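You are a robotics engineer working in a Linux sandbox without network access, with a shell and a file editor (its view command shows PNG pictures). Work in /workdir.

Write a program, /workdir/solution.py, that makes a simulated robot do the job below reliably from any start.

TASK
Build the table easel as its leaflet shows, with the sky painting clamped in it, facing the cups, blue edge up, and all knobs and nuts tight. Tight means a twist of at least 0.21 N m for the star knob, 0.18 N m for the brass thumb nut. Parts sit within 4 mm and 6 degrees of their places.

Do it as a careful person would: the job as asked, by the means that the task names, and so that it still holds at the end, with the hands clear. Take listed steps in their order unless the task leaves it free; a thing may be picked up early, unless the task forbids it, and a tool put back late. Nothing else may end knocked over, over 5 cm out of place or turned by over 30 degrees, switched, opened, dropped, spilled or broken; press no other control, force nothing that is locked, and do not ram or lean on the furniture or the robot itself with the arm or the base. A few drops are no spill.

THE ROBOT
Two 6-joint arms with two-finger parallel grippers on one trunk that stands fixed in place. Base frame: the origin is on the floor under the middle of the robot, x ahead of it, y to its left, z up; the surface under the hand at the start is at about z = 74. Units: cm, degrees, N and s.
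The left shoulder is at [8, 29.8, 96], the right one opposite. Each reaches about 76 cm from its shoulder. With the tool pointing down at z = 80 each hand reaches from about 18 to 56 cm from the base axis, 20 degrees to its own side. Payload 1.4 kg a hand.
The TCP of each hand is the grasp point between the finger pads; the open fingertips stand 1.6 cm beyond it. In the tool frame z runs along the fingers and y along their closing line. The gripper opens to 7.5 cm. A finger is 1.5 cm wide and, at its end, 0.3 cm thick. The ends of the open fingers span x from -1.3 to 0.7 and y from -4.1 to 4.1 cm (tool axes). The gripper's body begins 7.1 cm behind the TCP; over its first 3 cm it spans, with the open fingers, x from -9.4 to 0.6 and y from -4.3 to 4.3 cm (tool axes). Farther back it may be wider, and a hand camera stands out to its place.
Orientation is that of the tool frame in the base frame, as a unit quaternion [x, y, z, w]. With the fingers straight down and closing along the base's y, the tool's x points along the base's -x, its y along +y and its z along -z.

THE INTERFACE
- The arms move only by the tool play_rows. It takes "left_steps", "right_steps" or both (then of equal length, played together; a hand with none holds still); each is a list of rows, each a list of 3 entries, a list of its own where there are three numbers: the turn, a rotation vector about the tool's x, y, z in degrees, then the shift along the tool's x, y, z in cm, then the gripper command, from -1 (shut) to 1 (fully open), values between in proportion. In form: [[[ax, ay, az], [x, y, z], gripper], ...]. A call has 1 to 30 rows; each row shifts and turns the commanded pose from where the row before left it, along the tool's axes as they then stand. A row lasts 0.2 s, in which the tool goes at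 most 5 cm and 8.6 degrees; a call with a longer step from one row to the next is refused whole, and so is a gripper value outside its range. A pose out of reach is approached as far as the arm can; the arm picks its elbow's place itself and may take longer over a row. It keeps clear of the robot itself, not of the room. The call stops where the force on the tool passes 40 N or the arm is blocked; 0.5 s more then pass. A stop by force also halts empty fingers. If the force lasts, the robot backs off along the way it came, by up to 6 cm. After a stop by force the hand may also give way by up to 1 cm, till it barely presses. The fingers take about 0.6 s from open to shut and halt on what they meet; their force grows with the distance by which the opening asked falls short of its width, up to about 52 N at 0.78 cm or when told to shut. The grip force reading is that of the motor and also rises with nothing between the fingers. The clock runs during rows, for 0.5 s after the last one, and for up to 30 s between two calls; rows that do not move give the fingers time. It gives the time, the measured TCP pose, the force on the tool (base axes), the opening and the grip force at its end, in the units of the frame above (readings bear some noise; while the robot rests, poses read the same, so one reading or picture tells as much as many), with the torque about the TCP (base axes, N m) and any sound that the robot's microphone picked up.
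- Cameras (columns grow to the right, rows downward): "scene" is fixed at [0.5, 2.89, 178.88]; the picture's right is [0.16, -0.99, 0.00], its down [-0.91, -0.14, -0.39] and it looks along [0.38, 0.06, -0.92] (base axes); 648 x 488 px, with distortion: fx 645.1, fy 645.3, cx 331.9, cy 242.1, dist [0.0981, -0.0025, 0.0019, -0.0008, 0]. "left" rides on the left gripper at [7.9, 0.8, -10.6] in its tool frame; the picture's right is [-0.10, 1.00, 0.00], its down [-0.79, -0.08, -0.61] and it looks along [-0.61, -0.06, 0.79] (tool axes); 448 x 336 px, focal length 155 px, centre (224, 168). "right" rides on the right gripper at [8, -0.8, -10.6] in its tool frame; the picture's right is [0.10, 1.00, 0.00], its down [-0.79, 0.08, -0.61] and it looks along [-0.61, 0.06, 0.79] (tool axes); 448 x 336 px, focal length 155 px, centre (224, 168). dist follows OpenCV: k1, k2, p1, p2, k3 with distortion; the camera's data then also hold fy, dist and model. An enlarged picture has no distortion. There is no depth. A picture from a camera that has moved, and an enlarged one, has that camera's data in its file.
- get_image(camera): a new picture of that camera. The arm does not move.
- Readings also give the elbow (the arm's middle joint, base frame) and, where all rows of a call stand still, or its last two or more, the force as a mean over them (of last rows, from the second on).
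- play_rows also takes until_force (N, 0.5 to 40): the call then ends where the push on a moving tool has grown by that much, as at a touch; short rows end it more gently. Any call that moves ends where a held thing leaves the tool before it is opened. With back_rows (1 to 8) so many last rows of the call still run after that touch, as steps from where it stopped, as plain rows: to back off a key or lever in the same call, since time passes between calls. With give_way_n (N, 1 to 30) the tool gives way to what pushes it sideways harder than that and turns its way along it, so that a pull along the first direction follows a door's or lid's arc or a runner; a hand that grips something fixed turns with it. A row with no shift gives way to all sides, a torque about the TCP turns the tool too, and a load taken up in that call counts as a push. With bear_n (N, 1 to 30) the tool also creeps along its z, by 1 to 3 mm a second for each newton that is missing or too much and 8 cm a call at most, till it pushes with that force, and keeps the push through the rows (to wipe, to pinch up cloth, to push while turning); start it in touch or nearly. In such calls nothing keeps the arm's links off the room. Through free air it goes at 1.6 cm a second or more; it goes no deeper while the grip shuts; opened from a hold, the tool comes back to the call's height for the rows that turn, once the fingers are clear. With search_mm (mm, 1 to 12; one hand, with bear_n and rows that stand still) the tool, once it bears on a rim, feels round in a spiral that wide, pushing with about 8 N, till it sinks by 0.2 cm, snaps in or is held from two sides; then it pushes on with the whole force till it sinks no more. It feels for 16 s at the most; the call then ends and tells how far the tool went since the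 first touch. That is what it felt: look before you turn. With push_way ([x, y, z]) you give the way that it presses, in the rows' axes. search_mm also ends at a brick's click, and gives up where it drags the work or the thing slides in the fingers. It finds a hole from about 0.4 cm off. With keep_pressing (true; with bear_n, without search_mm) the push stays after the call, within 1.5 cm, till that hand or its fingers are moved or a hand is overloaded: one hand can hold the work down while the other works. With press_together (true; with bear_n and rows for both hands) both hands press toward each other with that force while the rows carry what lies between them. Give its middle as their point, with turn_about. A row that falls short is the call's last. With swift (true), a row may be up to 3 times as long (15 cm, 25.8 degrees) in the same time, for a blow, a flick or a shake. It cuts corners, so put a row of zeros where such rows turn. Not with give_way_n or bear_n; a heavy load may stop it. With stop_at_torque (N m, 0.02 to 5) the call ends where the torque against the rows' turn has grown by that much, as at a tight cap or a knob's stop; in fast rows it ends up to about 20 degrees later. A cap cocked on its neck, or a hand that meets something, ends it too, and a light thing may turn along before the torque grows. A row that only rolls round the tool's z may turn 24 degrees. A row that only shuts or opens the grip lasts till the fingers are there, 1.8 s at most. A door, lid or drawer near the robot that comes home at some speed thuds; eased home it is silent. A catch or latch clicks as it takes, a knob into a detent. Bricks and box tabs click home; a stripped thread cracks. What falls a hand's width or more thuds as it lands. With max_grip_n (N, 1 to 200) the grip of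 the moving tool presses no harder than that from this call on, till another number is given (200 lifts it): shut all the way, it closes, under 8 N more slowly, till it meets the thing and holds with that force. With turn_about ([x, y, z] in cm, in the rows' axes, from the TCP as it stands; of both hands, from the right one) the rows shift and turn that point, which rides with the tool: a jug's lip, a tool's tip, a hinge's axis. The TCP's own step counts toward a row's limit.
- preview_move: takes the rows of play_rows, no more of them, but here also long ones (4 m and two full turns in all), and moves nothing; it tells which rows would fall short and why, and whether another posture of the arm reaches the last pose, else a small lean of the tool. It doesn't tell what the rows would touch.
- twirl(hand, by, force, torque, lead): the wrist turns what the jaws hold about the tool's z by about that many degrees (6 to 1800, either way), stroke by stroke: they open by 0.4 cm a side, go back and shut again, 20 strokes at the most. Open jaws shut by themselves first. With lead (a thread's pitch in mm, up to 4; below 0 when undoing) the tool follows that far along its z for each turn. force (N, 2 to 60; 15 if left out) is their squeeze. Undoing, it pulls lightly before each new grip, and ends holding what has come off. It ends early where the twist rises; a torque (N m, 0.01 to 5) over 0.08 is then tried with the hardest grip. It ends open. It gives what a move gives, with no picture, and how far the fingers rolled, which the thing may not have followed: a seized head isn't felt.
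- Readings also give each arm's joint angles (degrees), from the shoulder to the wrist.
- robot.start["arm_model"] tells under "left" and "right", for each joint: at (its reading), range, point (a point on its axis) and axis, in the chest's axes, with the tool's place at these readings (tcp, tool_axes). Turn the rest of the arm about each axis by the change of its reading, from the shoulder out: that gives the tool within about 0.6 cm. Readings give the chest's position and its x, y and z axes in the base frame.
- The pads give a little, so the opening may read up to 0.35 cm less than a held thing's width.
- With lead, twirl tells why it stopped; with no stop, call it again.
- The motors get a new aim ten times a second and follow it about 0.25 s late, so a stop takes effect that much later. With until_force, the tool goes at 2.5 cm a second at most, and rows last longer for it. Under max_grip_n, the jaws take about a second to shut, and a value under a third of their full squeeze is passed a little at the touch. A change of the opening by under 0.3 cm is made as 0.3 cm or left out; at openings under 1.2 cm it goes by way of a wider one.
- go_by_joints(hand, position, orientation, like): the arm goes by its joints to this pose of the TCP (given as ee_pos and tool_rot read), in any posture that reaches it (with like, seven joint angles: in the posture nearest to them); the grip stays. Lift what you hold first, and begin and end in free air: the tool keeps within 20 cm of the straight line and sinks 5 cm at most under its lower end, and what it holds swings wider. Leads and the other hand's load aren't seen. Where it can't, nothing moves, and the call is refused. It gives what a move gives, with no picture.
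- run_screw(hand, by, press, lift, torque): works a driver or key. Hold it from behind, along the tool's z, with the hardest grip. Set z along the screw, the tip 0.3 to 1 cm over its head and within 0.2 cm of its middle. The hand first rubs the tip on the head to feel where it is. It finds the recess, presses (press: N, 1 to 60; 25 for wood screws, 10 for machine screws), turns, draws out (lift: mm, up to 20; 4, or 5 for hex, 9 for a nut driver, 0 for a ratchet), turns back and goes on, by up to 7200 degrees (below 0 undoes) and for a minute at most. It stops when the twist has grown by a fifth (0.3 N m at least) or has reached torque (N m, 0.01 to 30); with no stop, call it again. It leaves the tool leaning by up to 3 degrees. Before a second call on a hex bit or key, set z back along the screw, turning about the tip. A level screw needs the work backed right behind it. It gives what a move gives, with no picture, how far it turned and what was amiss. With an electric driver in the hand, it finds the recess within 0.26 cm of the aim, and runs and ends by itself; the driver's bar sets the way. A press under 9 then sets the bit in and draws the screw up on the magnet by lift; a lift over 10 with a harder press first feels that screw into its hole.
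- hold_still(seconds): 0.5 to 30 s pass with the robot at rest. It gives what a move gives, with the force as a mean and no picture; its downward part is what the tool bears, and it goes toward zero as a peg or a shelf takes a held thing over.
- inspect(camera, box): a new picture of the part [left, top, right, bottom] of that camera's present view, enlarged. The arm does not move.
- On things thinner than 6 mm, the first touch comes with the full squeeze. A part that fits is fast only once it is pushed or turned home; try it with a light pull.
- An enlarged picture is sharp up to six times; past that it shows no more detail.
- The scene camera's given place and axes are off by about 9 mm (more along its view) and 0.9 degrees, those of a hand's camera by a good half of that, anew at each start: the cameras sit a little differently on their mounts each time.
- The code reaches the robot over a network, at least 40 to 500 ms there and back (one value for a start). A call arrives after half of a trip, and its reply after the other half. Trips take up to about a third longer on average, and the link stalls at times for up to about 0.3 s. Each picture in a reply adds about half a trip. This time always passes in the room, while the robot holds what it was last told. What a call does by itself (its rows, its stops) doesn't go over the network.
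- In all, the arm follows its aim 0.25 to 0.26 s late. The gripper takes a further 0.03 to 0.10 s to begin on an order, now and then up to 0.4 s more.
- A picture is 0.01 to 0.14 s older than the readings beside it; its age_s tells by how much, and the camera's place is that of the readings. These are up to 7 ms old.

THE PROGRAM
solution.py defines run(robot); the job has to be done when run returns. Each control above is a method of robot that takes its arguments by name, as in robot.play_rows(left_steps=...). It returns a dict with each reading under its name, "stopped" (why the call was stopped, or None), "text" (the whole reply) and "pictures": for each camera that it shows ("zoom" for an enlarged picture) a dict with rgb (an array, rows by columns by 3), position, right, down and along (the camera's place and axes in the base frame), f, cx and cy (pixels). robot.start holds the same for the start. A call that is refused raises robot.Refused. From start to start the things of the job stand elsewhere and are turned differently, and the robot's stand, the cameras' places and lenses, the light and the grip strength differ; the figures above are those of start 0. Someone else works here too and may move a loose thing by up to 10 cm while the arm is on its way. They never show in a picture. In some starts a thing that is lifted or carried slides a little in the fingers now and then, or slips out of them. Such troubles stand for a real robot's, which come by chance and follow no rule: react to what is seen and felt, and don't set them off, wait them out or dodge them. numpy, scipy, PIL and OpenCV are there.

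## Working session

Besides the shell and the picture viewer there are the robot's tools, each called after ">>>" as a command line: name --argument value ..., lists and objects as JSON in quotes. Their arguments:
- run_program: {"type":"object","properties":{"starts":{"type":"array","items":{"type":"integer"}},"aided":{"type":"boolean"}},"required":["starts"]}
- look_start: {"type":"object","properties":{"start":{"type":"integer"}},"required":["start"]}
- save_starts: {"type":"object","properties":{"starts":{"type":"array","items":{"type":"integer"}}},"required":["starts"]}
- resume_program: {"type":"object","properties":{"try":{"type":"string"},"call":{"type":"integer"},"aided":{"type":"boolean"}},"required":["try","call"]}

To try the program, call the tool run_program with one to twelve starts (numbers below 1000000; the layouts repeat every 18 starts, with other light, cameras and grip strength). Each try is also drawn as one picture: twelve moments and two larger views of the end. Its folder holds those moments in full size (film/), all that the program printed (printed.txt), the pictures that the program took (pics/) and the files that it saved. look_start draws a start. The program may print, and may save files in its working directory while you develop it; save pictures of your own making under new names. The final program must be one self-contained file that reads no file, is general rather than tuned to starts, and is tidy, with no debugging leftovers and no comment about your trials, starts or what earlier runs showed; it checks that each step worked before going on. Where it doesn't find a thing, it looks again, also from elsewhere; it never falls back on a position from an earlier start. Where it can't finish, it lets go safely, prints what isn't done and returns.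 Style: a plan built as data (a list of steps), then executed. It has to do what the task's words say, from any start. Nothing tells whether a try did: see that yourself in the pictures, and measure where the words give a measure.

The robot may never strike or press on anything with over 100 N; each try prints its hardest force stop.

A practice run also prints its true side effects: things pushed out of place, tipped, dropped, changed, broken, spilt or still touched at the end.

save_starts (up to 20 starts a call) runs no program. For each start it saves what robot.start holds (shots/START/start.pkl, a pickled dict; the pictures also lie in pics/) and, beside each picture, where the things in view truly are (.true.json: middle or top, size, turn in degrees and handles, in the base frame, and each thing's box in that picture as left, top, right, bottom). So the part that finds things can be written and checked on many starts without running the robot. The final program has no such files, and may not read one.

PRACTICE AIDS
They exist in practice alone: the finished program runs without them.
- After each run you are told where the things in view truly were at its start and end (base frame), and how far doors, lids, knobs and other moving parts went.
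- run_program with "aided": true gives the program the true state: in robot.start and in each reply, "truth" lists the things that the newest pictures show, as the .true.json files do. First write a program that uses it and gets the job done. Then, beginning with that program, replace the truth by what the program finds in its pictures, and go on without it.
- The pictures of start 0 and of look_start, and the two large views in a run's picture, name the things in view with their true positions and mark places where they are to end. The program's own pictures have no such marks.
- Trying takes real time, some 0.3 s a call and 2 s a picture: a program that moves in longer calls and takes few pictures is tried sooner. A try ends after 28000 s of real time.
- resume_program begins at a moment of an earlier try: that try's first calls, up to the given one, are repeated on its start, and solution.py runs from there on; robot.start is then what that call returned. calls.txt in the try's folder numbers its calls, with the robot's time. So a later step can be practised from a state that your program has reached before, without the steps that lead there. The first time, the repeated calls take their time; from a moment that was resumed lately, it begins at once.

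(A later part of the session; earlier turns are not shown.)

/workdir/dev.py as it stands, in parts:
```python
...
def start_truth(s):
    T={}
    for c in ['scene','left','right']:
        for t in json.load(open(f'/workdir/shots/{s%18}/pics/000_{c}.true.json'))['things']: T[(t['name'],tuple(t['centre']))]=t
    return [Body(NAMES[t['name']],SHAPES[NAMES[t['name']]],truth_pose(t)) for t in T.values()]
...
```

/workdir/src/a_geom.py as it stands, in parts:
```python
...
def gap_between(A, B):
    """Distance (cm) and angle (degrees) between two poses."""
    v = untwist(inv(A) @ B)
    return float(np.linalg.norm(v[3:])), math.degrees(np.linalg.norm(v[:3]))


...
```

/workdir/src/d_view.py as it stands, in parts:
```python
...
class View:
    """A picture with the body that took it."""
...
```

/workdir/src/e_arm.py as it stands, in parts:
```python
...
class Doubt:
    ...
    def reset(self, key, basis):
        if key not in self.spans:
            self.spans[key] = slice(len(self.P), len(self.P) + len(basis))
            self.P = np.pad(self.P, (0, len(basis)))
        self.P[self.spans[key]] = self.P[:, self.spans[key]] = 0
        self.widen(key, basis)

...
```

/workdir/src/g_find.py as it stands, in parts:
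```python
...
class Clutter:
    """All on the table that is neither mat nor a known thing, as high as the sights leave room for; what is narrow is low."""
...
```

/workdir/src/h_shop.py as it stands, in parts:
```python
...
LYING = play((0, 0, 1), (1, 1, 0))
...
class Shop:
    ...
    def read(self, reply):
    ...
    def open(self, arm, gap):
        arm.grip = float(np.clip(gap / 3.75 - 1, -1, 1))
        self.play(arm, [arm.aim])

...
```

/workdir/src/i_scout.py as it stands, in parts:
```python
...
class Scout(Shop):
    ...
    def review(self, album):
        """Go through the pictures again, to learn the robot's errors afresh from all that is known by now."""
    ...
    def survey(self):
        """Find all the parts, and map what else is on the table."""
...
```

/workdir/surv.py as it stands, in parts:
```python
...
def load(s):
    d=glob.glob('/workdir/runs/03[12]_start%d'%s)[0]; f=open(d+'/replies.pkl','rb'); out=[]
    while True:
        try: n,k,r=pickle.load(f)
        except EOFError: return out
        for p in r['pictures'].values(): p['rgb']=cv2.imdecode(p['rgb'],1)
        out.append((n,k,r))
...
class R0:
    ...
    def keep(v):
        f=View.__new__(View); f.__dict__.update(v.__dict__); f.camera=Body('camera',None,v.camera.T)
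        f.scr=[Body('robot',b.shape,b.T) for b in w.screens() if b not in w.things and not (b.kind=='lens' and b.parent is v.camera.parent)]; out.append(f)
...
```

```bash
cd /workdir && cat src/l_build.py src/z_run.py
```

```text
# ---------------------------------------------------------------- putting the easel together

# A seat: the part's pose in the base's axes, the way out, how far out the part first meets its mate, how far it is
# pushed at the first try, how far out it stays till it is screwed down, and the uprights that it hangs on.
Seat = collections.namedtuple("Seat", "kind pose way depth bite rest posts")
FOOT = BOARD + BEAM - SOCKET
PEG_Z = FOOT + CROSS_HOLE
LEDGE_Z = PEG_Z + 0.7
CANVAS_Z = LEDGE_Z + LEDGE
CLAMP_Z = CANVAS_Z + 12.3
RAIL_Z = FOOT + POST_TOP
TIP_Z = FOOT + POST_TIP
SEATS = {"foot beam": Seat("beam", shift(0, STUD_Y, BOARD), Z, STUD_TOP - BOARD, 0.8, 0, ()),
         "ledge": Seat("ledge", shift(0, STUD_Y - LEDGE_Y, LEDGE_Z), Z, TIP_Z - LEDGE_Z, 3.6, 0, (-1, 1)),
         "painting": Seat("painting", shift(0, STUD_Y - 1.85, CANVAS_Z), Z, 1.8, 0.8, 0, (-1, 1)),
         "top clamp": Seat("clamp", shift(0, STUD_Y - CLAMP_Y, CLAMP_Z), Z, TIP_Z - CLAMP_Z, 4.0, 0, (-1, 1)),
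         "head rail": Seat("rail", shift(0, STUD_Y, RAIL_Z), Z, TIP_Z - RAIL_Z, 0.8, 0, (-1, 1))}
for hand, sign in (("left", -1), ("right", 1)):
    SEATS |= {hand + " knob": Seat("knob", shift(sign * STUD_X, STUD_Y, BOARD + BEAM), Z, STUD_TOP - BOARD - BEAM, 0.95, 0.75, ()),
              hand + " upright": Seat("upright", shift(sign * POST_X, STUD_Y, FOOT), Z, SOCKET, 0.8, 0, ()),
              hand + " peg": Seat("peg", shift(sign * POST_X, STUD_Y + PEG_SHANK - 0.9, PEG_Z) @ turn(X, 90), -Y, PEG_SHANK, 0.8, 0, (sign,)),
              hand + " nut": Seat("nut", shift(sign * POST_X, STUD_Y, RAIL_Z + 1.2), Z, TIP_Z - RAIL_Z - 1.2, 0.6, 0.6, (sign,)),
              hand + " cup": Seat("cup", shift(sign * WELL_X, WELL_Y, BOARD - WELL_DEPTH), Z, WELL_DEPTH, 0.8, 0, ())}
TRIALS = np.array([(0, 0), (0, 0)] + [(r * math.cos(a), r * math.sin(a)) for r, first in ((0.11, 0), (0.2, 30))
                                      for a in np.radians(first + np.array([270, 90, 330, 150, 210, 30]))])
MOUTH = {"knob": 3.0, "nut": 2.5, "peg": 2.5, "upright": 3.0, "cup": 3.5}
SWAYING = ("upright", "peg", "ledge", "painting", "clamp", "rail", "nut")


def way_in(seat, base):
    """The offsets through which a part comes to its seat."""
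    return np.array([shift(*(base[:3, :3] @ seat.way * out)) for out in np.linspace(seat.depth + 1.2, seat.rest, 3 + int(seat.depth / 5))])


class Builder(Carrier):
    """Sets the parts into their seats."""

    def __init__(self, robot):
        super().__init__(robot)
        self.posts, self.seated = {}, {}

    def site(self, seat, out=0.0):
        """Where the seat's part belongs when it is this far out of its seat, going by how the uprights truly stand."""
        T = shift(*(seat.way * out)) @ seat.pose
        height = min(T[2, 3] - FOOT, POST_TIP)
        posts = [(k, self.posts[k]) for k in seat.posts if k in self.posts]
        if posts:
            off = np.array([apply(post.local, (0, 0, height)) - (k * POST_X, STUD_Y, FOOT + height) for k, post in posts])
            yaw = math.degrees((off[1, 1] - off[0, 1]) / (2 * POST_X)) if len(off) == 2 else wrap(heading(posts[0][1].local), 180)
            T = shift(*off.mean(0)) @ turn(Z, yaw, (np.mean(seat.posts) * POST_X, STUD_Y, 0)) @ T
        return self.base.T @ T

    def out_of(self, seat, part):
        return float((inv(self.base.T)[:3, :3] @ (part.T - self.site(seat))[:3, 3]) @ seat.way)

    def puts(self, seat, obstacles):
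        return options(self.arms, seat.kind, self.site(seat), way_in(seat, self.base.T), obstacles)

    def jolt(self, size=1.0):
        """The easel may have slid, and its uprights swayed with all that they bear, under a touch."""
        self.doubt.widen(self.base, size * LYING * (1.5, 0.4, 0.4))
        sway, size = {}, min(size, 1)
        for thing in self.seated.values():
            if thing.kind in SWAYING:
                height, post = thing.local[2, 3] - FOOT, thing.kind == "upright"
                sway[thing] = size * math.radians(0.7) * np.array([(1, 0), (0, post), (0, 0), (0, height), (-height, 0), (0, 0)])
                own = play((0.5, 0.5, 0.3)) * (0.3 if "top clamp" in self.seated else 1) if post else play((0.6, 0.3, 0.2), 0.03)
                self.doubt.widen(thing, size * own)
        self.doubt.widen_together(sway)

    # -- making room

    def plan_place(self, seats):
        """Where the easel had best stand for the work that is left: the cost, a pick and a put."""
        others = [body for body in self.fixed_things() if self.base not in body.chain()]
        parts = {kind: iter(self.loose(kind)) for kind in HANDLING}
        jobs = [(seat, self.picks(next(parts[seat.kind]), others)) for seat in seats]
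        here, picks = self.base.T, self.picks(self.base, others)
        spots = np.array([on_table(x, y, yaw) for x in range(32, 47, 2) for y in range(-8, 27, 2) for yaw in range(-130, -49, 10)])
        spots = np.r_[[here], spots[self.free_spots(self.base, spots, others, 1.5)]]
        totals = 2 * np.min([np.full(len(spots), np.inf)] + [ease(*key, "base", spots, LIFT)[:, 0] for key in picks], 0) + 5
        totals[0] = 0

        def fetching(seat, key, found):
            return key[1].cost + (min(found[key].cost, RELAY) if key in found else RELAY + 20 * (seat.kind == "painting"))

        for seat, found in jobs:
            runs = np.array([shift(*(seat.way * out)) @ seat.pose for out in (seat.depth + 1.2, 0)])
            totals += np.minimum(40, np.min([fetching(seat, (arm, held), found) + strain(
                arm, spots[:, None, None] @ runs @ HANDLING[seat.kind].turns[::2, None] @ held.pose).min(1)
                for arm in self.arms for held in HANDLING[seat.kind].grasps], 0))
        best = (math.inf, None, None)
        for _ in range(12):
            k = totals.argmin()
            if totals[k] > best[0] - 3:
                break
            cost, pick, put = best_pair(picks, options(self.arms, "base", spots[k], LIFT, others)) if k else (0, None, None)
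            cost += 5 * (k > 0)
            ghosts = [ghost(thing.kind, spots[k] @ inv(here) @ thing.T) for thing in self.things if self.base in thing.chain()]
            each = []
            for seat, found in jobs:
                if cost < best[0]:
                    puts = options(self.arms, seat.kind, spots[k] @ seat.pose, way_in(seat, spots[k]), others + ghosts)
                    each.append(min([40] + [put.cost + fetching(seat, key, found) for key, put in puts.items()]))
                    cost += each[-1]
                    ghosts.append(ghost(seat.kind, spots[k] @ seat.pose))
            note("place", fmt(spots[k]), round(totals[k], 1), round(cost, 1), np.round(each, 1))
            best = min(best, (cost, pick, put), key=lambda item: item[0])
            totals[np.r_[k == 0, np.abs(spots[1:] - spots[k])[:, :2].max(1) @ (10, 0, 0, 1) < 3]] = np.inf
        return best

    def face_easel(self, names):
        """Stand the easel where the hands can get at these seats."""
        _, pick, put = self.plan_place([SEATS[name] for name in names])
        if pick:
            self.shift_part(self.base, pick, put)

    def lay_ready(self, names):
        """Lay out afresh those parts that could not go straight from where they lie into these seats."""
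        parts, ghosts, used = {kind: iter(self.loose(kind)) for kind in HANDLING}, [], []
        for seat in (SEATS[name] for name in names):
            part = next(parts[seat.kind])
            then = self.fixed_things(used + [part]) + ghosts
            puts = self.puts(seat, then)
            direct = best_pair(self.picks(part, then), puts)[0]
            if direct > RELAY + 2 and seat.kind != "painting":
                cost, pick, put = self.plan_relay(part, puts, self.fixed_things(), then)
                note("relay", seat.kind, round(direct, 1), round(cost, 1))
                if cost + 5 < direct:
                    self.shift_part(part, pick, put)
            ghosts.append(ghost(seat.kind, self.site(seat)))
            used.append(part)

    def fetch(self, seat):
        """Take hold of a part in a way that will serve at the seat; returns the hold that it is to have there."""
        for _ in range(4):
            parts = [arm.load for arm in self.arms if arm.load] or self.loose(seat.kind)
            now, puts = self.fixed_things(), {part: self.puts(seat, self.fixed_things([part])) for part in parts}
            cost, pick, put, part = min((best_pair(self.picks(part, now), puts[part]) + (part,) for part in parts), key=lambda item: item[0])
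            if pick:
                note("choose", seat.kind, round(cost, 1), pick.arm.side, HANDLING[seat.kind].grasps.index(pick.grasp))
                self.pick(part, pick)
                return put
            if not any(puts.values()) or seat.kind == "painting":
                break
            _, pick, put, part = min((self.plan_relay(part, puts[part], now, now) + (part,) for part in parts), key=lambda item: item[0])
            if pick:
                self.shift_part(part, pick, put)
            elif part.parent is None:
                self.drag(part)
        raise Trouble("no hand can bring the %s to its seat" % seat.kind)

    # -- fitting

    def insert(self, arm, seat, spin):
        """Bring the held part to its seat, find the way in and push it home."""
        part, level = arm.load, seat.kind == "peg"

        def goal(out, aside=(0, 0)):
            return self.site(seat, out) @ shift(*(trial + aside)) @ spin

        def look(jolt=0.0):
            self.jolt(jolt)
            mouth = self.site(seat, seat.depth)[:3, 3]
            self.look(arm, box_corners(mouth - MOUTH[seat.kind], mouth + MOUTH[seat.kind]) if seat.kind in MOUTH else None, self.base)
            note("seen", round(self.out_of(seat, part), 2), fmt(inv(goal(0)) @ part.T), fmt(self.base.T))
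            return self.out_of(seat, part)

        def back_out(far):
            out = self.out_of(seat, part)
            self.glide(arm, shift(*(self.base.T[:3, :3] @ seat.way * max(0, seat.depth + far - out))) @ arm.tool.T, 0.6)

        trial, inside = TRIALS[0], seat.depth - seat.bite
        self.travel(arm, goal(seat.depth + 1.2) @ inv(part.local))
        self.doubt.widen(part, IN_HAND)
        look(0.3)
        try:
            if gap_between(part.T, goal(seat.depth + 1.2))[0] > 0.6:
                self.close_in(arm, lambda: goal(seat.depth + 1.2) @ inv(part.local), look, 0.3, 1)
            for trial in TRIALS:
                self.close_in(arm, lambda: goal(seat.depth + 0.35) @ inv(part.local), look, 0.1)
                self.feed(arm, goal, seat.depth + 0.35, inside, 30 if level else 10 + int(3 * seat.bite), 0.25 * level)
                note("entry", trial, inside, self.out_of(seat, part), fmt(inv(goal(0)) @ part.T))
                entered = max(inside, seat.rest) + (0.45 if level else 0.3)
                if self.out_of(seat, part) > entered - 0.1 and not seat.posts:
                    way = -inv(arm.tool.T)[:3, :3] @ self.base.T[:3, :3] @ seat.way
                    self.play(arm, [arm.aim] * 3, bear_n=5, search_mm=4, push_way=way.round(3).tolist())
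                    arm.aim = arm.reading
                    note("felt", self.out_of(seat, part), fmt(inv(goal(0)) @ part.T))
                out = look(1.0)
                if out < entered:
                    break
                back_out(0.6)
            else:
                raise Trouble("the %s does not go in" % part.kind)
            trial = TRIALS[0]
            for _ in range(10):
                if out < seat.rest + 0.2:
                    return
                stop = out - (1.3 if level else 5)
                stop = stop if stop > seat.rest + 0.4 else seat.rest - 0.2
                if level:
                    stopped = self.feed(arm, goal, out, stop, 30, 0.2)
                else:
                    arm.aim = arm.reading
                    stopped = self.feed(arm, goal, out, stop, 6 + int(3 * (out - stop)), until_force=12)
                note("down", stopped and stopped[:40], self.out_of(seat, part), fmt(inv(goal(0)) @ part.T))
                out = look(0.5)
                if stop < seat.rest and out < seat.rest + {"peg": 0.2, "clamp": 0.95}.get(seat.kind, 0.35):
                    return
            raise Trouble("the %s does not go home" % part.kind)
        except Trouble:
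            if arm.load:
                back_out(1.5)
            raise

    def mount(self, name):
        """Fetch a part and leave it in the named seat."""
        seat = SEATS[name]
        if name not in self.seated:
            put = self.fetch(seat)
            arm, part, spin = put.arm, put.arm.load, HANDLING[seat.kind].turns[0]
            spin = min(HANDLING[seat.kind].turns, key=lambda T: gap_between(self.site(seat) @ T, put.pose)[1])
            self.insert(arm, seat, spin)
            doubt = play(1, (0.03, 0.03, 0.1)) if seat.kind == "upright" else play((1.2, 0.5, 0.5), (0.08, 0.08, 0.2))
            self.release(arm, self.base, self.site(seat, self.out_of(seat, part)) @ spin, doubt)
            self.jolt(0.5)
            self.seated[name] = part
            if seat.kind == "upright":
                self.posts[np.sign(seat.pose[0, 3])] = part
            self.withdraw(arm)
            shares = self.look(arm, close_up(part), self.base)
            note("seated", name, fmt(inv(self.site(seat) @ spin) @ part.T), shares.get(part), truths(self, seat.kind))
        self.snug(seat, self.seated[name])

    def snug(self, seat, part):
        """See that a part which has been let go sits at the bottom of its seat, and coax it there if it doesn't."""
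        for trial in range(6):
            out = self.out_of(seat, part)
            if out < seat.rest + 0.27:
                return
            if seat.kind == "clamp" and trial % 3 != 2:
                painting, front = self.seated["painting"], -self.base.T[:3, 1]
                points = [(x, -0.9, z) for z in (9.5, 8) for x in (0, -4, 4)]
                arm = self.touch(painting, points, front, [-(0.9 + 0.15 * trial) * front], self.fixed_things())
            else:
                top = {"peg": [(0, 0, PEG_LENGTH)], "upright": [(0, 0, POST_TIP)], "cup": [(x, 0, 3.4) for x in both(2.1)],
                       "ledge": [(x, -2.3, 3.97) for x in (0, -3, 3)], "clamp": [(0, CLAMP_Y, 2.3)]}
                way = self.base.T[:3, :3] @ seat.way
                points = top.get(seat.kind, [(0, 0, part.shape.corners[:, 2].max())])
                arm = self.touch(part, points, way, [-(out - seat.rest + 0.15) * way], self.fixed_things())
            self.doubt.widen(part, 0.3 * np.r_[0, 0, 0, seat.way][:, None])
            self.jolt()
            self.look(arm, close_up(part), self.base)
            note("snug", round(self.out_of(seat, part), 2), truths(self, seat.kind))
        raise Trouble("the %s does not sit in its place" % part.kind)

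    # -- screwing down

    def best_stroke(self, seat, part):
        """The arm, grasp and range of turn that serve best for turning a knob or nut on its stud."""
        best, obstacles, angles = (0, None), self.fixed_things([part]), np.arange(0, 360, 10)
        for arm, held in itertools.product(self.arms, HANDLING[part.kind].grasps):
            tools = np.array([[self.site(seat, out) @ turn(Z, angle) @ held.pose for out in (2.5, 0.1)] for angle in angles])
            free = np.isfinite(strain(arm, tools))
            for k in np.flatnonzero(free):
                qs = np.array([arm.joints_for(T, 1) for T in tools[k]])
                free[k] = np.all(slack(qs) > (2, 7)) and arm.room(qs, held.opening, obstacles) > 0.1
            for first in range(len(angles)):
                n = len(list(itertools.takewhile(bool, np.roll(free, -first))))
                span = min(10 * (n - 1), 170)
                worth = span / (1 + 0.15 * held.cost) + n / 10
                if span >= 30 and worth > best[0]:
                    middle = angles[first] + 5 * (n - 1)
                    best = (worth, (arm, held, middle + span / 2, middle - span / 2))
        if best[1] is None:
            raise Trouble("no hand can turn the %s" % part.kind)
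        return best[1]

    def swing(self, arm, seat, G, outs, angles, degrees, **options):
        """Swing the tool, which is at G in a part's axes, about the seat's stud; tells whether it was stopped."""
        steps = np.linspace(0, 1, 2 + int(abs(angles[1] - angles[0]) / 10))
        aims = [self.reading_for(arm, self.site(seat, np.interp(s, (0, 0.15, 1), outs)) @ turn(Z, np.interp(s, (0, 1), angles)) @ G)
                for s in steps]
        return self.play(arm, paced([arm.aim] + aims, 3.0, degrees), swift=degrees > 8, **options)

    def tighten(self, name):
        """Screw a knob or nut down, stroke by stroke, till the twist has stopped the hand twice running."""
        seat, part = SEATS[name], self.seated[name]
        arm, held, start, end = self.best_stroke(seat, part)
        note("stroke", arm.side, fmt(held.pose), start, end)
        bearing = heading(self.base.T)

        def ready(up=0.0):
            return self.site(seat, self.out_of(seat, part) + up) @ turn(Z, start) @ held.pose

        self.engage(arm)
        self.open(arm, held.opening)
        self.travel(arm, ready(2.5))
        self.look(arm, reach_of(part, 2), self.base)
        self.close_in(arm, ready, lambda: self.look(arm, reach_of(part, 3), self.base, False), 0.15, 1)
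        stops, turned = 0, 0.0
        for _ in range(int(3600 / (start - end)) + 6):
            out, before = self.out_of(seat, part), heading(self.base.T)
            near = out < 0.2 or turned > 1650
            self.clasp(arm, part, held)
            press, drop = (0.3 if near else 0.0), (start - end) / 3200
            stopped = self.swing(arm, seat, held.pose, (out, out - press, out - press - drop), (start, end),
                                 3.0 if stops else 5.0 if near else 13.0, stop_at_torque=TWIST[seat.kind] + 0.1 * (not near))
            reached = end + wrap(heading(inv(self.site(seat)) @ part.T) - end - 120) + 120
            turned += start - reached
            out = max(0.0, out - (start - reached) / 3200)
            self.release(arm, self.base, self.site(seat, out), play(0, (0.02, 0.02, 0.06)))
            self.jolt(0.4)
            self.swing(arm, seat, held.pose, (out, out, out), (reached, start), 18.0)
            self.look(arm, reach_of(part, 3), self.base, False)
            dragged = wrap(before - heading(self.base.T))
            note("turned", round(turned), round(start - reached), "out %.2f" % self.out_of(seat, part), "dragged %.1f" % dragged,
                 stopped and stopped[:70], fmt(inv(ready()) @ arm.tool.T), fmt(self.base.T))
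            low = self.out_of(seat, part) < 0.25
            if low and (dragged > 5 or stopped and stops and start - reached < 35):
                note("tight", name, truths(self, seat.kind))
                return self.withdraw(arm)
            stops = stops + 1 if stopped and low else 0
            if gap_between(arm.tool.T, ready())[0] > 0.15:
                self.settle(arm, ready(), close=0.15)
        self.withdraw(arm)
        raise Trouble("the %s does not get tight" % name)

    # -- ending

    def stand_clear(self):
        for arm in self.arms:
            self.park(arm)


TWIST = {"knob": 0.27, "nut": 0.25}


# ---------------------------------------------------------------- the plan

UPPER_WORKS = ["right upright", "left upright", "right peg", "left peg", "ledge", "painting", "top clamp", "head rail",
               "left nut", "right nut", "left cup", "right cup"]
PLAN = [
    ("survey",),
    ("mount", "foot beam"),
    ("mount", "left knob"), ("tighten", "left knob"),
    ("mount", "right knob"), ("tighten", "right knob"),
    ("face_easel", UPPER_WORKS), ("lay_ready", UPPER_WORKS),
    ("mount", "right upright"), ("mount", "left upright"),
    ("mount", "right peg"), ("mount", "left peg"),
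    ("mount", "ledge"),
    ("mount", "painting"),
    ("mount", "top clamp"),
    ("mount", "head rail"),
    ("mount", "left nut"), ("tighten", "left nut"),
    ("mount", "right nut"), ("tighten", "right nut"),
    ("mount", "left cup"), ("mount", "right cup"),
    ("stand_clear",),
]
TRIES = 5


def attempt(builder, step):
    """Carry out one step of the plan, with some new tries; returns what kept it from being done, if anything."""
    trouble = None
    for _ in range(TRIES):
        try:
            if isinstance(trouble, Lost):
                builder.find_again(trouble.body)
            getattr(builder, step[0])(*step[1:])
            return None
        except (Trouble, builder.robot.Refused) as error:
            trouble = error
            note("TROUBLE", step[0], error)
    return trouble


def run(robot):
    builder = begin(robot)
    for k, step in enumerate(PLAN):
        if not checkpoint(builder, k, step):
            continue
        trouble = attempt(builder, step)
        if trouble:
            print("Not done:", step, trouble)
            return
    print("done")
```

```bash
cd /workdir && cat fake.py && cat t21.py && cat surv.py && cat dev.py && cat lg.sh
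```

```text
"""python fake.py layouts... : runs solution.py on a kinematic robot whose world is the program's own model"""
import sys,os,pickle,json,time,numpy as np
def run(s,code):
    os.makedirs('/workdir/tmp/fake%d'%s,exist_ok=True); os.chdir('/workdir/tmp/fake%d'%s)
    G={'__name__':'sol'}; exec(compile(code,'solution.py','exec'),G); G['Rec']=lambda r:r; G['checkpoint']=lambda *a:None; G['truths']=lambda *a:[]
    R=G['Rotation']
    class Fake:
        Refused=type('Refused',(Exception,),{})
        def __init__(f):
            f.start=pickle.load(open('/workdir/shots/%d/start.pkl'%s,'rb')); T={}
            for c in ['scene','left','right']:
                for t in json.load(open(f'/workdir/shots/{s}/pics/000_{c}.true.json'))['things']: T[(t['name'],tuple(t['centre']))]=t
            f.start['truth']=list(T.values()); f.r={k:v for k,v in f.start.items() if k not in('pictures','truth')}; f.T={h:G['read_pose'](f.start,h) for h in('left','right')}; f.n=0
        def play_rows(f,**k):
            G['_C'][0]+=1; f.r['stopped']=None; f.r['text']=''
            for h in f.T:
                for a,b,g in k.get(h+'_steps',[]):
                    assert np.linalg.norm(a)<8.61 and np.linalg.norm(b)<5,(a,b)
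                    f.T[h]=f.T[h]@G['twist'](np.r_[np.radians(a),b]); f.r[h+'_finger_gap']=3.75*(1+g) if g>-1 else G['W'].__dict__.get('width',0); f.r['time']+=.2
                f.r[h+'_ee_pos']=f.T[h][:3,3].round(4).tolist(); f.r[h+'_tool_rot']=R.from_matrix(f.T[h][:3,:3]).as_quat().tolist()
            if 'stop_at_torque' in k: f.r['stopped']='torque'
            return dict(f.r)
    S=G['Shop']; B=G['Builder']; init=S.__init__; clasp=B.clasp
    def spy(self,robot): G['W']=self; init(self,robot)
    def fclasp(self,arm,part,held,*a,**k): self.width=held.width; return clasp(self,arm,part,held,*a,**k)
    S.__init__=spy; B.clasp=fclasp; S.shoot=lambda *a,**k:None
    S.study=lambda self,views,targets=None,**k:{t:(1.0,100) for t in self.things}
    if 'fake_hook' in G: G['fake_hook']()
    t=time.time(); G['run'](Fake()); G['_LOG'].close()
    L=open('log.txt').read().split('\n'); print('==',s,'%.0fs'%(time.time()-t))
    keep=os.environ.get('K','choose|stroke|relay|Trouble|Error|File|base')
    import re; print('\n'.join(l[:170] for l in L if re.search(keep,l) and '  play' not in l and 'turned' not in l))
if __name__=='__main__':
    code=open('/workdir/solution.py').read()
    for s in sys.argv[1:]: run(int(s),code)
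exec(open('/workdir/surv.py').read())
VERB=len(sys.argv)==2
def fmt(T): return "%s %.0f"%(T[:3,3].round(1),heading(T))
def note(what,*a):
    if VERB and what in('try','find'): print(what,*a)
    if VERB and what=='study': print(what," ".join("%s %.2f/%d" % (b.kind, s, n) for b, (s, n) in a[1].items()))
    if what=='find': MER[a[0]].append(a[1])
class Off(Scout):
    def __init__(w,s):
        w.L=load(s); super().__init__(R0(w.L[0][2])); w.i=1
    def park(w,arm): pass
    def travel(w,arm,T): pass
    def shoot(w,arm=None,around=None):
        while True:
            n,k,r=w.L[w.i]; w.i+=1
            if n=='play_rows': w.read(r)
            elif n=='inspect': return View(r['pictures']['zoom'],w.scene)
            elif k['camera']!='scene': return View(r['pictures'][arm.side],arm.camera)
ims=[]
for s in map(int,sys.argv[1:]):
    MER=collections.defaultdict(list)
    t=time.time(); w=Off(s); sights=w.survey(); truth=start_truth(s); out=[]
    A=np.array([[b.T[:2,3],min((o for o in truth if o.kind==b.kind),key=lambda o:gap_between(o.T,b.T)[0]).T[:2,3]] for b in w.things]).reshape(-1,2,2); A=A[np.linalg.norm(A[:,0]-A[:,1],axis=1)<4]
    M=cv2.estimateAffinePartial2D(A[:,1].copy(),A[:,0].copy(),method=cv2.LMEDS)[0] if len(A)>2 else np.eye(3)[:2]; ang=math.degrees(math.atan2(M[1,0],M[0,0])); out.append('gauge %s %.1f %.3f'%((M@(40,10,1)-(40,10)).round(1),ang,np.hypot(*M[0,:2])))
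    for o in truth: T=turn(Z,ang)@o.T; T[:2,3]=M@np.r_[o.T[:2,3],1]; o.local=T
    for b in w.parts:
        if b not in w.things: out.append('%s MISSING'%b.kind); continue
        o=min((o for o in truth if o.kind==b.kind),key=lambda o:gap_between(o.T,b.T)[0]); d=gap_between(o.T,b.T)[0]
        a=0 if FACES[b.kind].length==FACES[b.kind].width else wrap(heading(o.T)-heading(b.T),180 if b.kind in('beam','rail') else 360)
        if d>.5 or abs(a)>3: out.append('%s OFF %.1f %.0f'%(b.kind,d,a))
    print(s,'%.0fs'%(time.time()-t),out,' '.join('%s %.2f'%(k[:2],min(v[-KIT.count(k):] if k!='' else v)) for k,v in MER.items()),flush=True)
    c=w.clutter; h=c.filled.sum(2); im=np.where(c.table[...,None]>0,(60,110,60),(0,0,0)).astype(np.uint8)
    im[h>0]=cv2.applyColorMap((h*9).astype(np.uint8),cv2.COLORMAP_JET)[...,::-1][h>0]
    im[distances(level(1,c.GRID).reshape(-1,3),w.things).reshape(h.shape)<.3]=255
    im=cv2.resize(im[::-1,::-1],None,fx=3,fy=3,interpolation=0); cv2.putText(im,str(s),(3,15),0,.5,(255,255,0)); ims.append(im)
sheet(ims,'tmp/h%s.png'%sys.argv[1])
if VERB:
    sheet([cv2.resize(draw(v,w.things,w.things),(448,336),interpolation=cv2.INTER_AREA)//(1+v.blind[...,None].astype(np.uint8) if len(v.blind)==336 else 1+cv2.resize(v.blind.astype(np.uint8),(448,336))[...,None]) for v in sights],cols=4)
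exec(open('/workdir/dev.py').read())
def load(s):
    d=glob.glob('/workdir/runs/03[12]_start%d'%s)[0]; f=open(d+'/replies.pkl','rb'); out=[]
    while True:
        try: n,k,r=pickle.load(f)
        except EOFError: return out
        for p in r['pictures'].values(): p['rgb']=cv2.imdecode(p['rgb'],1)
        out.append((n,k,r))
def pics(s): return [p for n,k,r in load(s)[1:] for p in r['pictures'].values()]
def note(*a): pass
class R0:
    def __init__(s,start): s.start=start
def aided_views(s):
    L=load(s); w=Builder(R0(L[0][2]))
    for b in start_truth(s): w.things.append(b); w.doubt.reset(b,LYING*[.5,.05,.05])
    out=[]; scene=[]
    def keep(v):
        f=View.__new__(View); f.__dict__.update(v.__dict__); f.camera=Body('camera',None,v.camera.T)
        f.scr=[Body('robot',b.shape,b.T) for b in w.screens() if b not in w.things and not (b.kind=='lens' and b.parent is v.camera.parent)]; out.append(f)
    for n,k,r in L[1:]:
        if n=='play_rows':
            if scene:
                w.study(scene); w.study(scene); [keep(v) for v in scene]; scene=[]
            w.read(r)
        elif n=='inspect': scene.append(View(r['pictures']['zoom'],w.scene))
        elif k['camera']!='scene':
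            arm=w.arms[k['camera']=='right']; v=View(r['pictures'][arm.side],arm.camera); sh=w.study([v]); keep(v)
    return w,out
import pickle,glob,json,sys,time
for f in sorted(glob.glob('/workdir/src/[a-y]_*.py')): exec(compile(open(f).read(),f,'exec'))
np.set_printoptions(precision=2,suppress=True,linewidth=170)
def draw(view,bodies,screens=None,scale=1,gamma=1):
    im=cv2.resize((255*(view.rgb/255)**gamma).astype(np.uint8),None,fx=scale,fy=scale,interpolation=cv2.INTER_CUBIC)
    for b in bodies:
        P,D=view.visible(b,screens if screens is not None else bodies,spacing=3.0/min(scale,1.5))
        if len(P)==0: continue
        U,N,_,Q=view.normals(b.T,P,D); o,w=view.edges_near(U,N,2)
        for u,oo,ww in zip(U,o,w):
            p=((u+.5)*scale-.5)*16
            cv2.circle(im,(int(p[0]),int(p[1])),14,(0,255,255) if ww>0 and abs(oo)<1 else (255,0,0),-1,cv2.LINE_AA,4)
    return im
def sheet(ims,path='tmp/a.png',cols=3,size=None):
    h=max(i.shape[0] for i in ims);w=max(i.shape[1] for i in ims)
    W=np.zeros((h*((len(ims)+cols-1)//cols),w*cols,3),np.uint8)
    for k,i in enumerate(ims): W[k//cols*h:k//cols*h+i.shape[0],k%cols*w:k%cols*w+i.shape[1]]=i
    cv2.imwrite(path,W[...,::-1])
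def shift_search(view,bodies,screens,R=60,step=1):
    US=[];NS=[]
    for b in bodies:
        P,D=view.visible(b,screens,spacing=6)
        if len(P): U,N,_,Q=view.normals(b.T,P,D); US.append(U);NS.append(N)
    if not US: return None,0
    U=np.vstack(US);N=np.vstack(NS)
    k=np.random.default_rng(0).permutation(len(U))[:200];U=U[k];N=N[k]
    g=np.stack(np.meshgrid(np.arange(-R,R+1,step),np.arange(-R,R+1,step)),-1).reshape(-1,2)
    S=view.response(U[:,None]+g[None],N); S=(S/(S+5)).mean(0)
    d=g[S.argmax()]; c=U.mean(0)
    a,b=unit(view.rays(c+d)),unit(view.rays(c))
    T=view.camera.T.copy(); T[:3,:3]=exp3(np.cross(a,b))@T[:3,:3]; view.camera.place(T)
    return d,S.max()
NAMES={'easel base':'base','foot beam':'beam','star knob':'knob','easel upright':'upright','ledge peg':'peg','canvas ledge':'ledge','sky painting':'painting','top clamp':'clamp','head rail':'rail','brass thumb nut':'nut','dipper cup':'cup'}
def truth_pose(t):
    T=on_table(t['centre'][0],t['centre'][1],t['yaw'])
    if t['name']=='easel upright': T=T@shift(0,-13.1,.9)@turn(X,-90)
    if t['name']=='sky painting': T=T@shift(z=.8)
    return T
def start_truth(s):
    T={}
    for c in ['scene','left','right']:
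        for t in json.load(open(f'/workdir/shots/{s%18}/pics/000_{c}.true.json'))['things']: T[(t['name'],tuple(t['centre']))]=t
    return [Body(NAMES[t['name']],SHAPES[NAMES[t['name']]],truth_pose(t)) for t in T.values()]
def read_pose(r,h): return pose(Rotation.from_quat(r[h+'_tool_rot']).as_matrix(),r[h+'_ee_pos'])
def plot(xs,ys,xr=None,yr=None,size=(220,220),title='',colors=None,line=False):
    xs,ys=np.asarray(xs,float),np.asarray(ys,float); xr=xr or (xs.min(),xs.max()); yr=yr or (ys.min(),ys.max())
    im=np.full((size[1],size[0],3),255,np.uint8); f=lambda x,y:(int((x-xr[0])/(xr[1]-xr[0]+1e-9)*(size[0]-1)),int((yr[1]-y)/(yr[1]-yr[0]+1e-9)*(size[1]-1)))
    cv2.line(im,f(xr[0],0),f(xr[1],0),(180,180,180)); cv2.line(im,f(0,yr[0]),f(0,yr[1]),(180,180,180)); cv2.rectangle(im,(0,0),(size[0]-1,size[1]-1),(0,0,0))
    for i,(x,y) in enumerate(zip(xs,ys)):
        cv2.circle(im,f(x,y),2,colors[i] if colors is not None else (0,0,200),-1)
        if line and i: cv2.line(im,f(xs[i-1],ys[i-1]),f(x,y),(0,0,200))
    cv2.putText(im,'%s x%.3g..%.3g y%.3g..%.3g'%((title,)+tuple(xr)+tuple(yr)),(3,12),0,0.36,(0,0,0)); return im
#!/bin/bash
# lg.sh [run] [pattern to drop] : the log of a run, without plays and studies
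d=$(ls -d /workdir/runs/${1:-*}* | tail -1); grep -vE "  (${2:-play|study})" $d/log.txt | cut -c1-${W:-200}
```

View /workdir/start0/pics/000_scene.png

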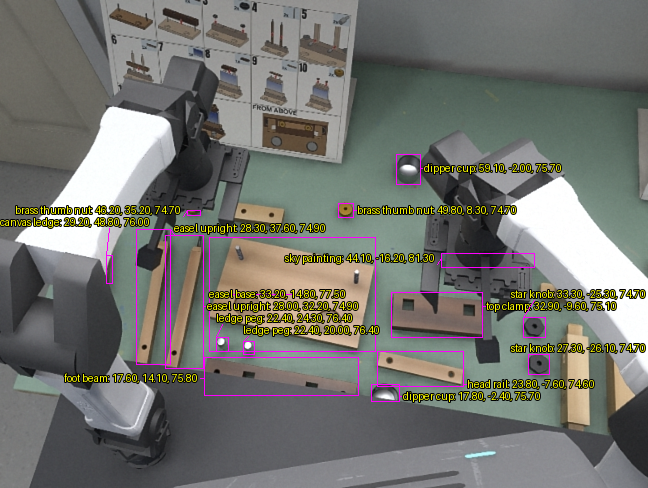

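```bash
cd /workdir && cp -r src bak/src_0835 && ls runs | tail -25 && ls tmp | head -50 && cat replay.py && cat all21.sh && free -m
```

```text
024_start12
025_start12
026_start12
027_start12
028_start12
029_start12
030_start12
031_start36
031_start37
031_start38
031_start39
031_start40
031_start41
031_start42
031_start43
031_start44
031_start45
031_start46
031_start47
032_start48
032_start49
032_start50
032_start51
032_start52
032_start53
D.pkl
F.pkl
a.png
b.png
calib.pkl
fake0
fake12
fake16
fake3
fake7
fake9
fit0.pkl
h36.png
h45.png
h47.png
h51.png
m0.png
m1.png
m2.png
o1.txt
o2.txt
replay
"""python -i replay.py RUNDIR [script]: runs the try's own solution.py (or the given one) against the logged replies"""
import sys,os,pickle,cv2
class End(BaseException): pass
class Replay:
    Refused=type('Refused',(Exception,),{})
    def __init__(s,d,stop=10**9):
        s.f=open(d+'/replies.pkl','rb'); s.n=-1; s.stop=stop; s.start=s.next('start')
    def next(s,name):
        s.n+=1
        if s.n>s.stop: raise End()
        try: n,k,r=pickle.load(s.f)
        except EOFError: raise End()
        if n!=name: print('diverged at',s.n,n,name); raise End()
        for p in r['pictures'].values(): p['rgb']=cv2.imdecode(p['rgb'],1)
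        return r
    def __getattr__(s,name): return lambda **k: s.next(name)
def replay(d,stop=10**9,src=None):
    d=os.path.abspath(d); code=open(src or d+'/solution.py').read(); os.makedirs('/workdir/tmp/replay',exist_ok=True); os.chdir('/workdir/tmp/replay')
    G={}; exec(compile(code,'solution.py','exec'),G); G['Rec'].save=lambda *a:None; G['checkpoint']=lambda *a:None
    init=G['Shop'].__init__
    def spy(self,robot): G['W']=self; init(self,robot)
    G['Shop'].__init__=spy
    shoot=G['Shop'].shoot; G['SHOTS']=[]
    def keep(self,*a,**k): G['W']=self; v=shoot(self,*a,**k); G['SHOTS']=G['SHOTS'][-5:]+[v]; return v
    G['Shop'].shoot=keep
    try: G['run'](Replay(d,stop))
    except End: pass
    os.chdir('/workdir'); return G
export OMP_NUM_THREADS=1; cd /workdir; (python t21.py 36 37 38 39 40 41 42 43 44 > tmp/o1.txt 2>&1 &  python t21.py 45 46 47 48 49 50 51 52 53 > tmp/o2.txt 2>&1; wait); cat tmp/o1.txt tmp/o2.txt | cut -c1-260
               total        used        free      shared  buff/cache   available
Mem:            3984         276        3785          13          92        3708
Swap:              0           0           0
```

```bash
cd /workdir && cat > t24.py <<'EOF'
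"""dumps the offline survey (parts, clutter) of each layout for fake.py"""
exec(open('/workdir/surv.py').read())
def fmt(T): return ''
class Off(Scout):
    def __init__(w,s):
        w.L=load(s); super().__init__(R0(w.L[0][2]))
    def tour(w,stations):
        scene=[]
        for n,k,r in w.L[1:]:
            if n=='inspect': scene.append(View(r['pictures']['zoom'],w.scene)); continue
            if scene: yield scene; scene=[]
            if n=='play_rows': w.read(r)
            elif k['camera']!='scene':
                arm=w.arms[k['camera']=='right']; yield [View(r['pictures'][arm.side],arm.camera)]
TOURS=TOURS[:1]
for s in map(int,sys.argv[1:]):
    t=time.time(); w=Off(s)
    try: w.survey()
    except Trouble as e:
        print(s,e); 
        truth=start_truth(s)
        for b in w.parts:
            if b not in w.things:
                b.local=max((o for o in truth if o.kind==b.kind),key=lambda o:min(gap_between(o.T,p.T)[0] for p in w.things if p.kind==b.kind)).T; w.things.append(b); w.doubt.reset(b,LYING)
        sights=w.review([(r,v) for r,v in [(w.reply,v) for v in w.tour(0)]]) if 0 else [x for v in w.tour(0) for x in w.keep(v)]
        w.clutter=Clutter(sights,w.things)
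    pickle.dump(([(b.kind,b.T) for b in w.parts],w.clutter.__dict__),open('/workdir/tmp/world%d.pkl'%(s%18),'wb')); print(s,'%.0fs'%(time.time()-t),flush=True)
EOF
export OMP_NUM_THREADS=1; (python t24.py 36 37 38 39 40 41 42 43 44 > tmp/o1.txt 2>&1 &  python t24.py 45 46 47 48 49 50 51 52 53 > tmp/o2.txt 2>&1; wait); cat tmp/o1.txt tmp/o2.txt | cut -c1-260
```

```text
36 not found: cup
36 62s
37 46s
38 42s
39 36s
40 45s
41 47s
42 38s
43 43s
44 35s
45 45s
46 44s
47 51s
48 45s
49 38s
50 54s
51 32s
52 34s
53 35s
```

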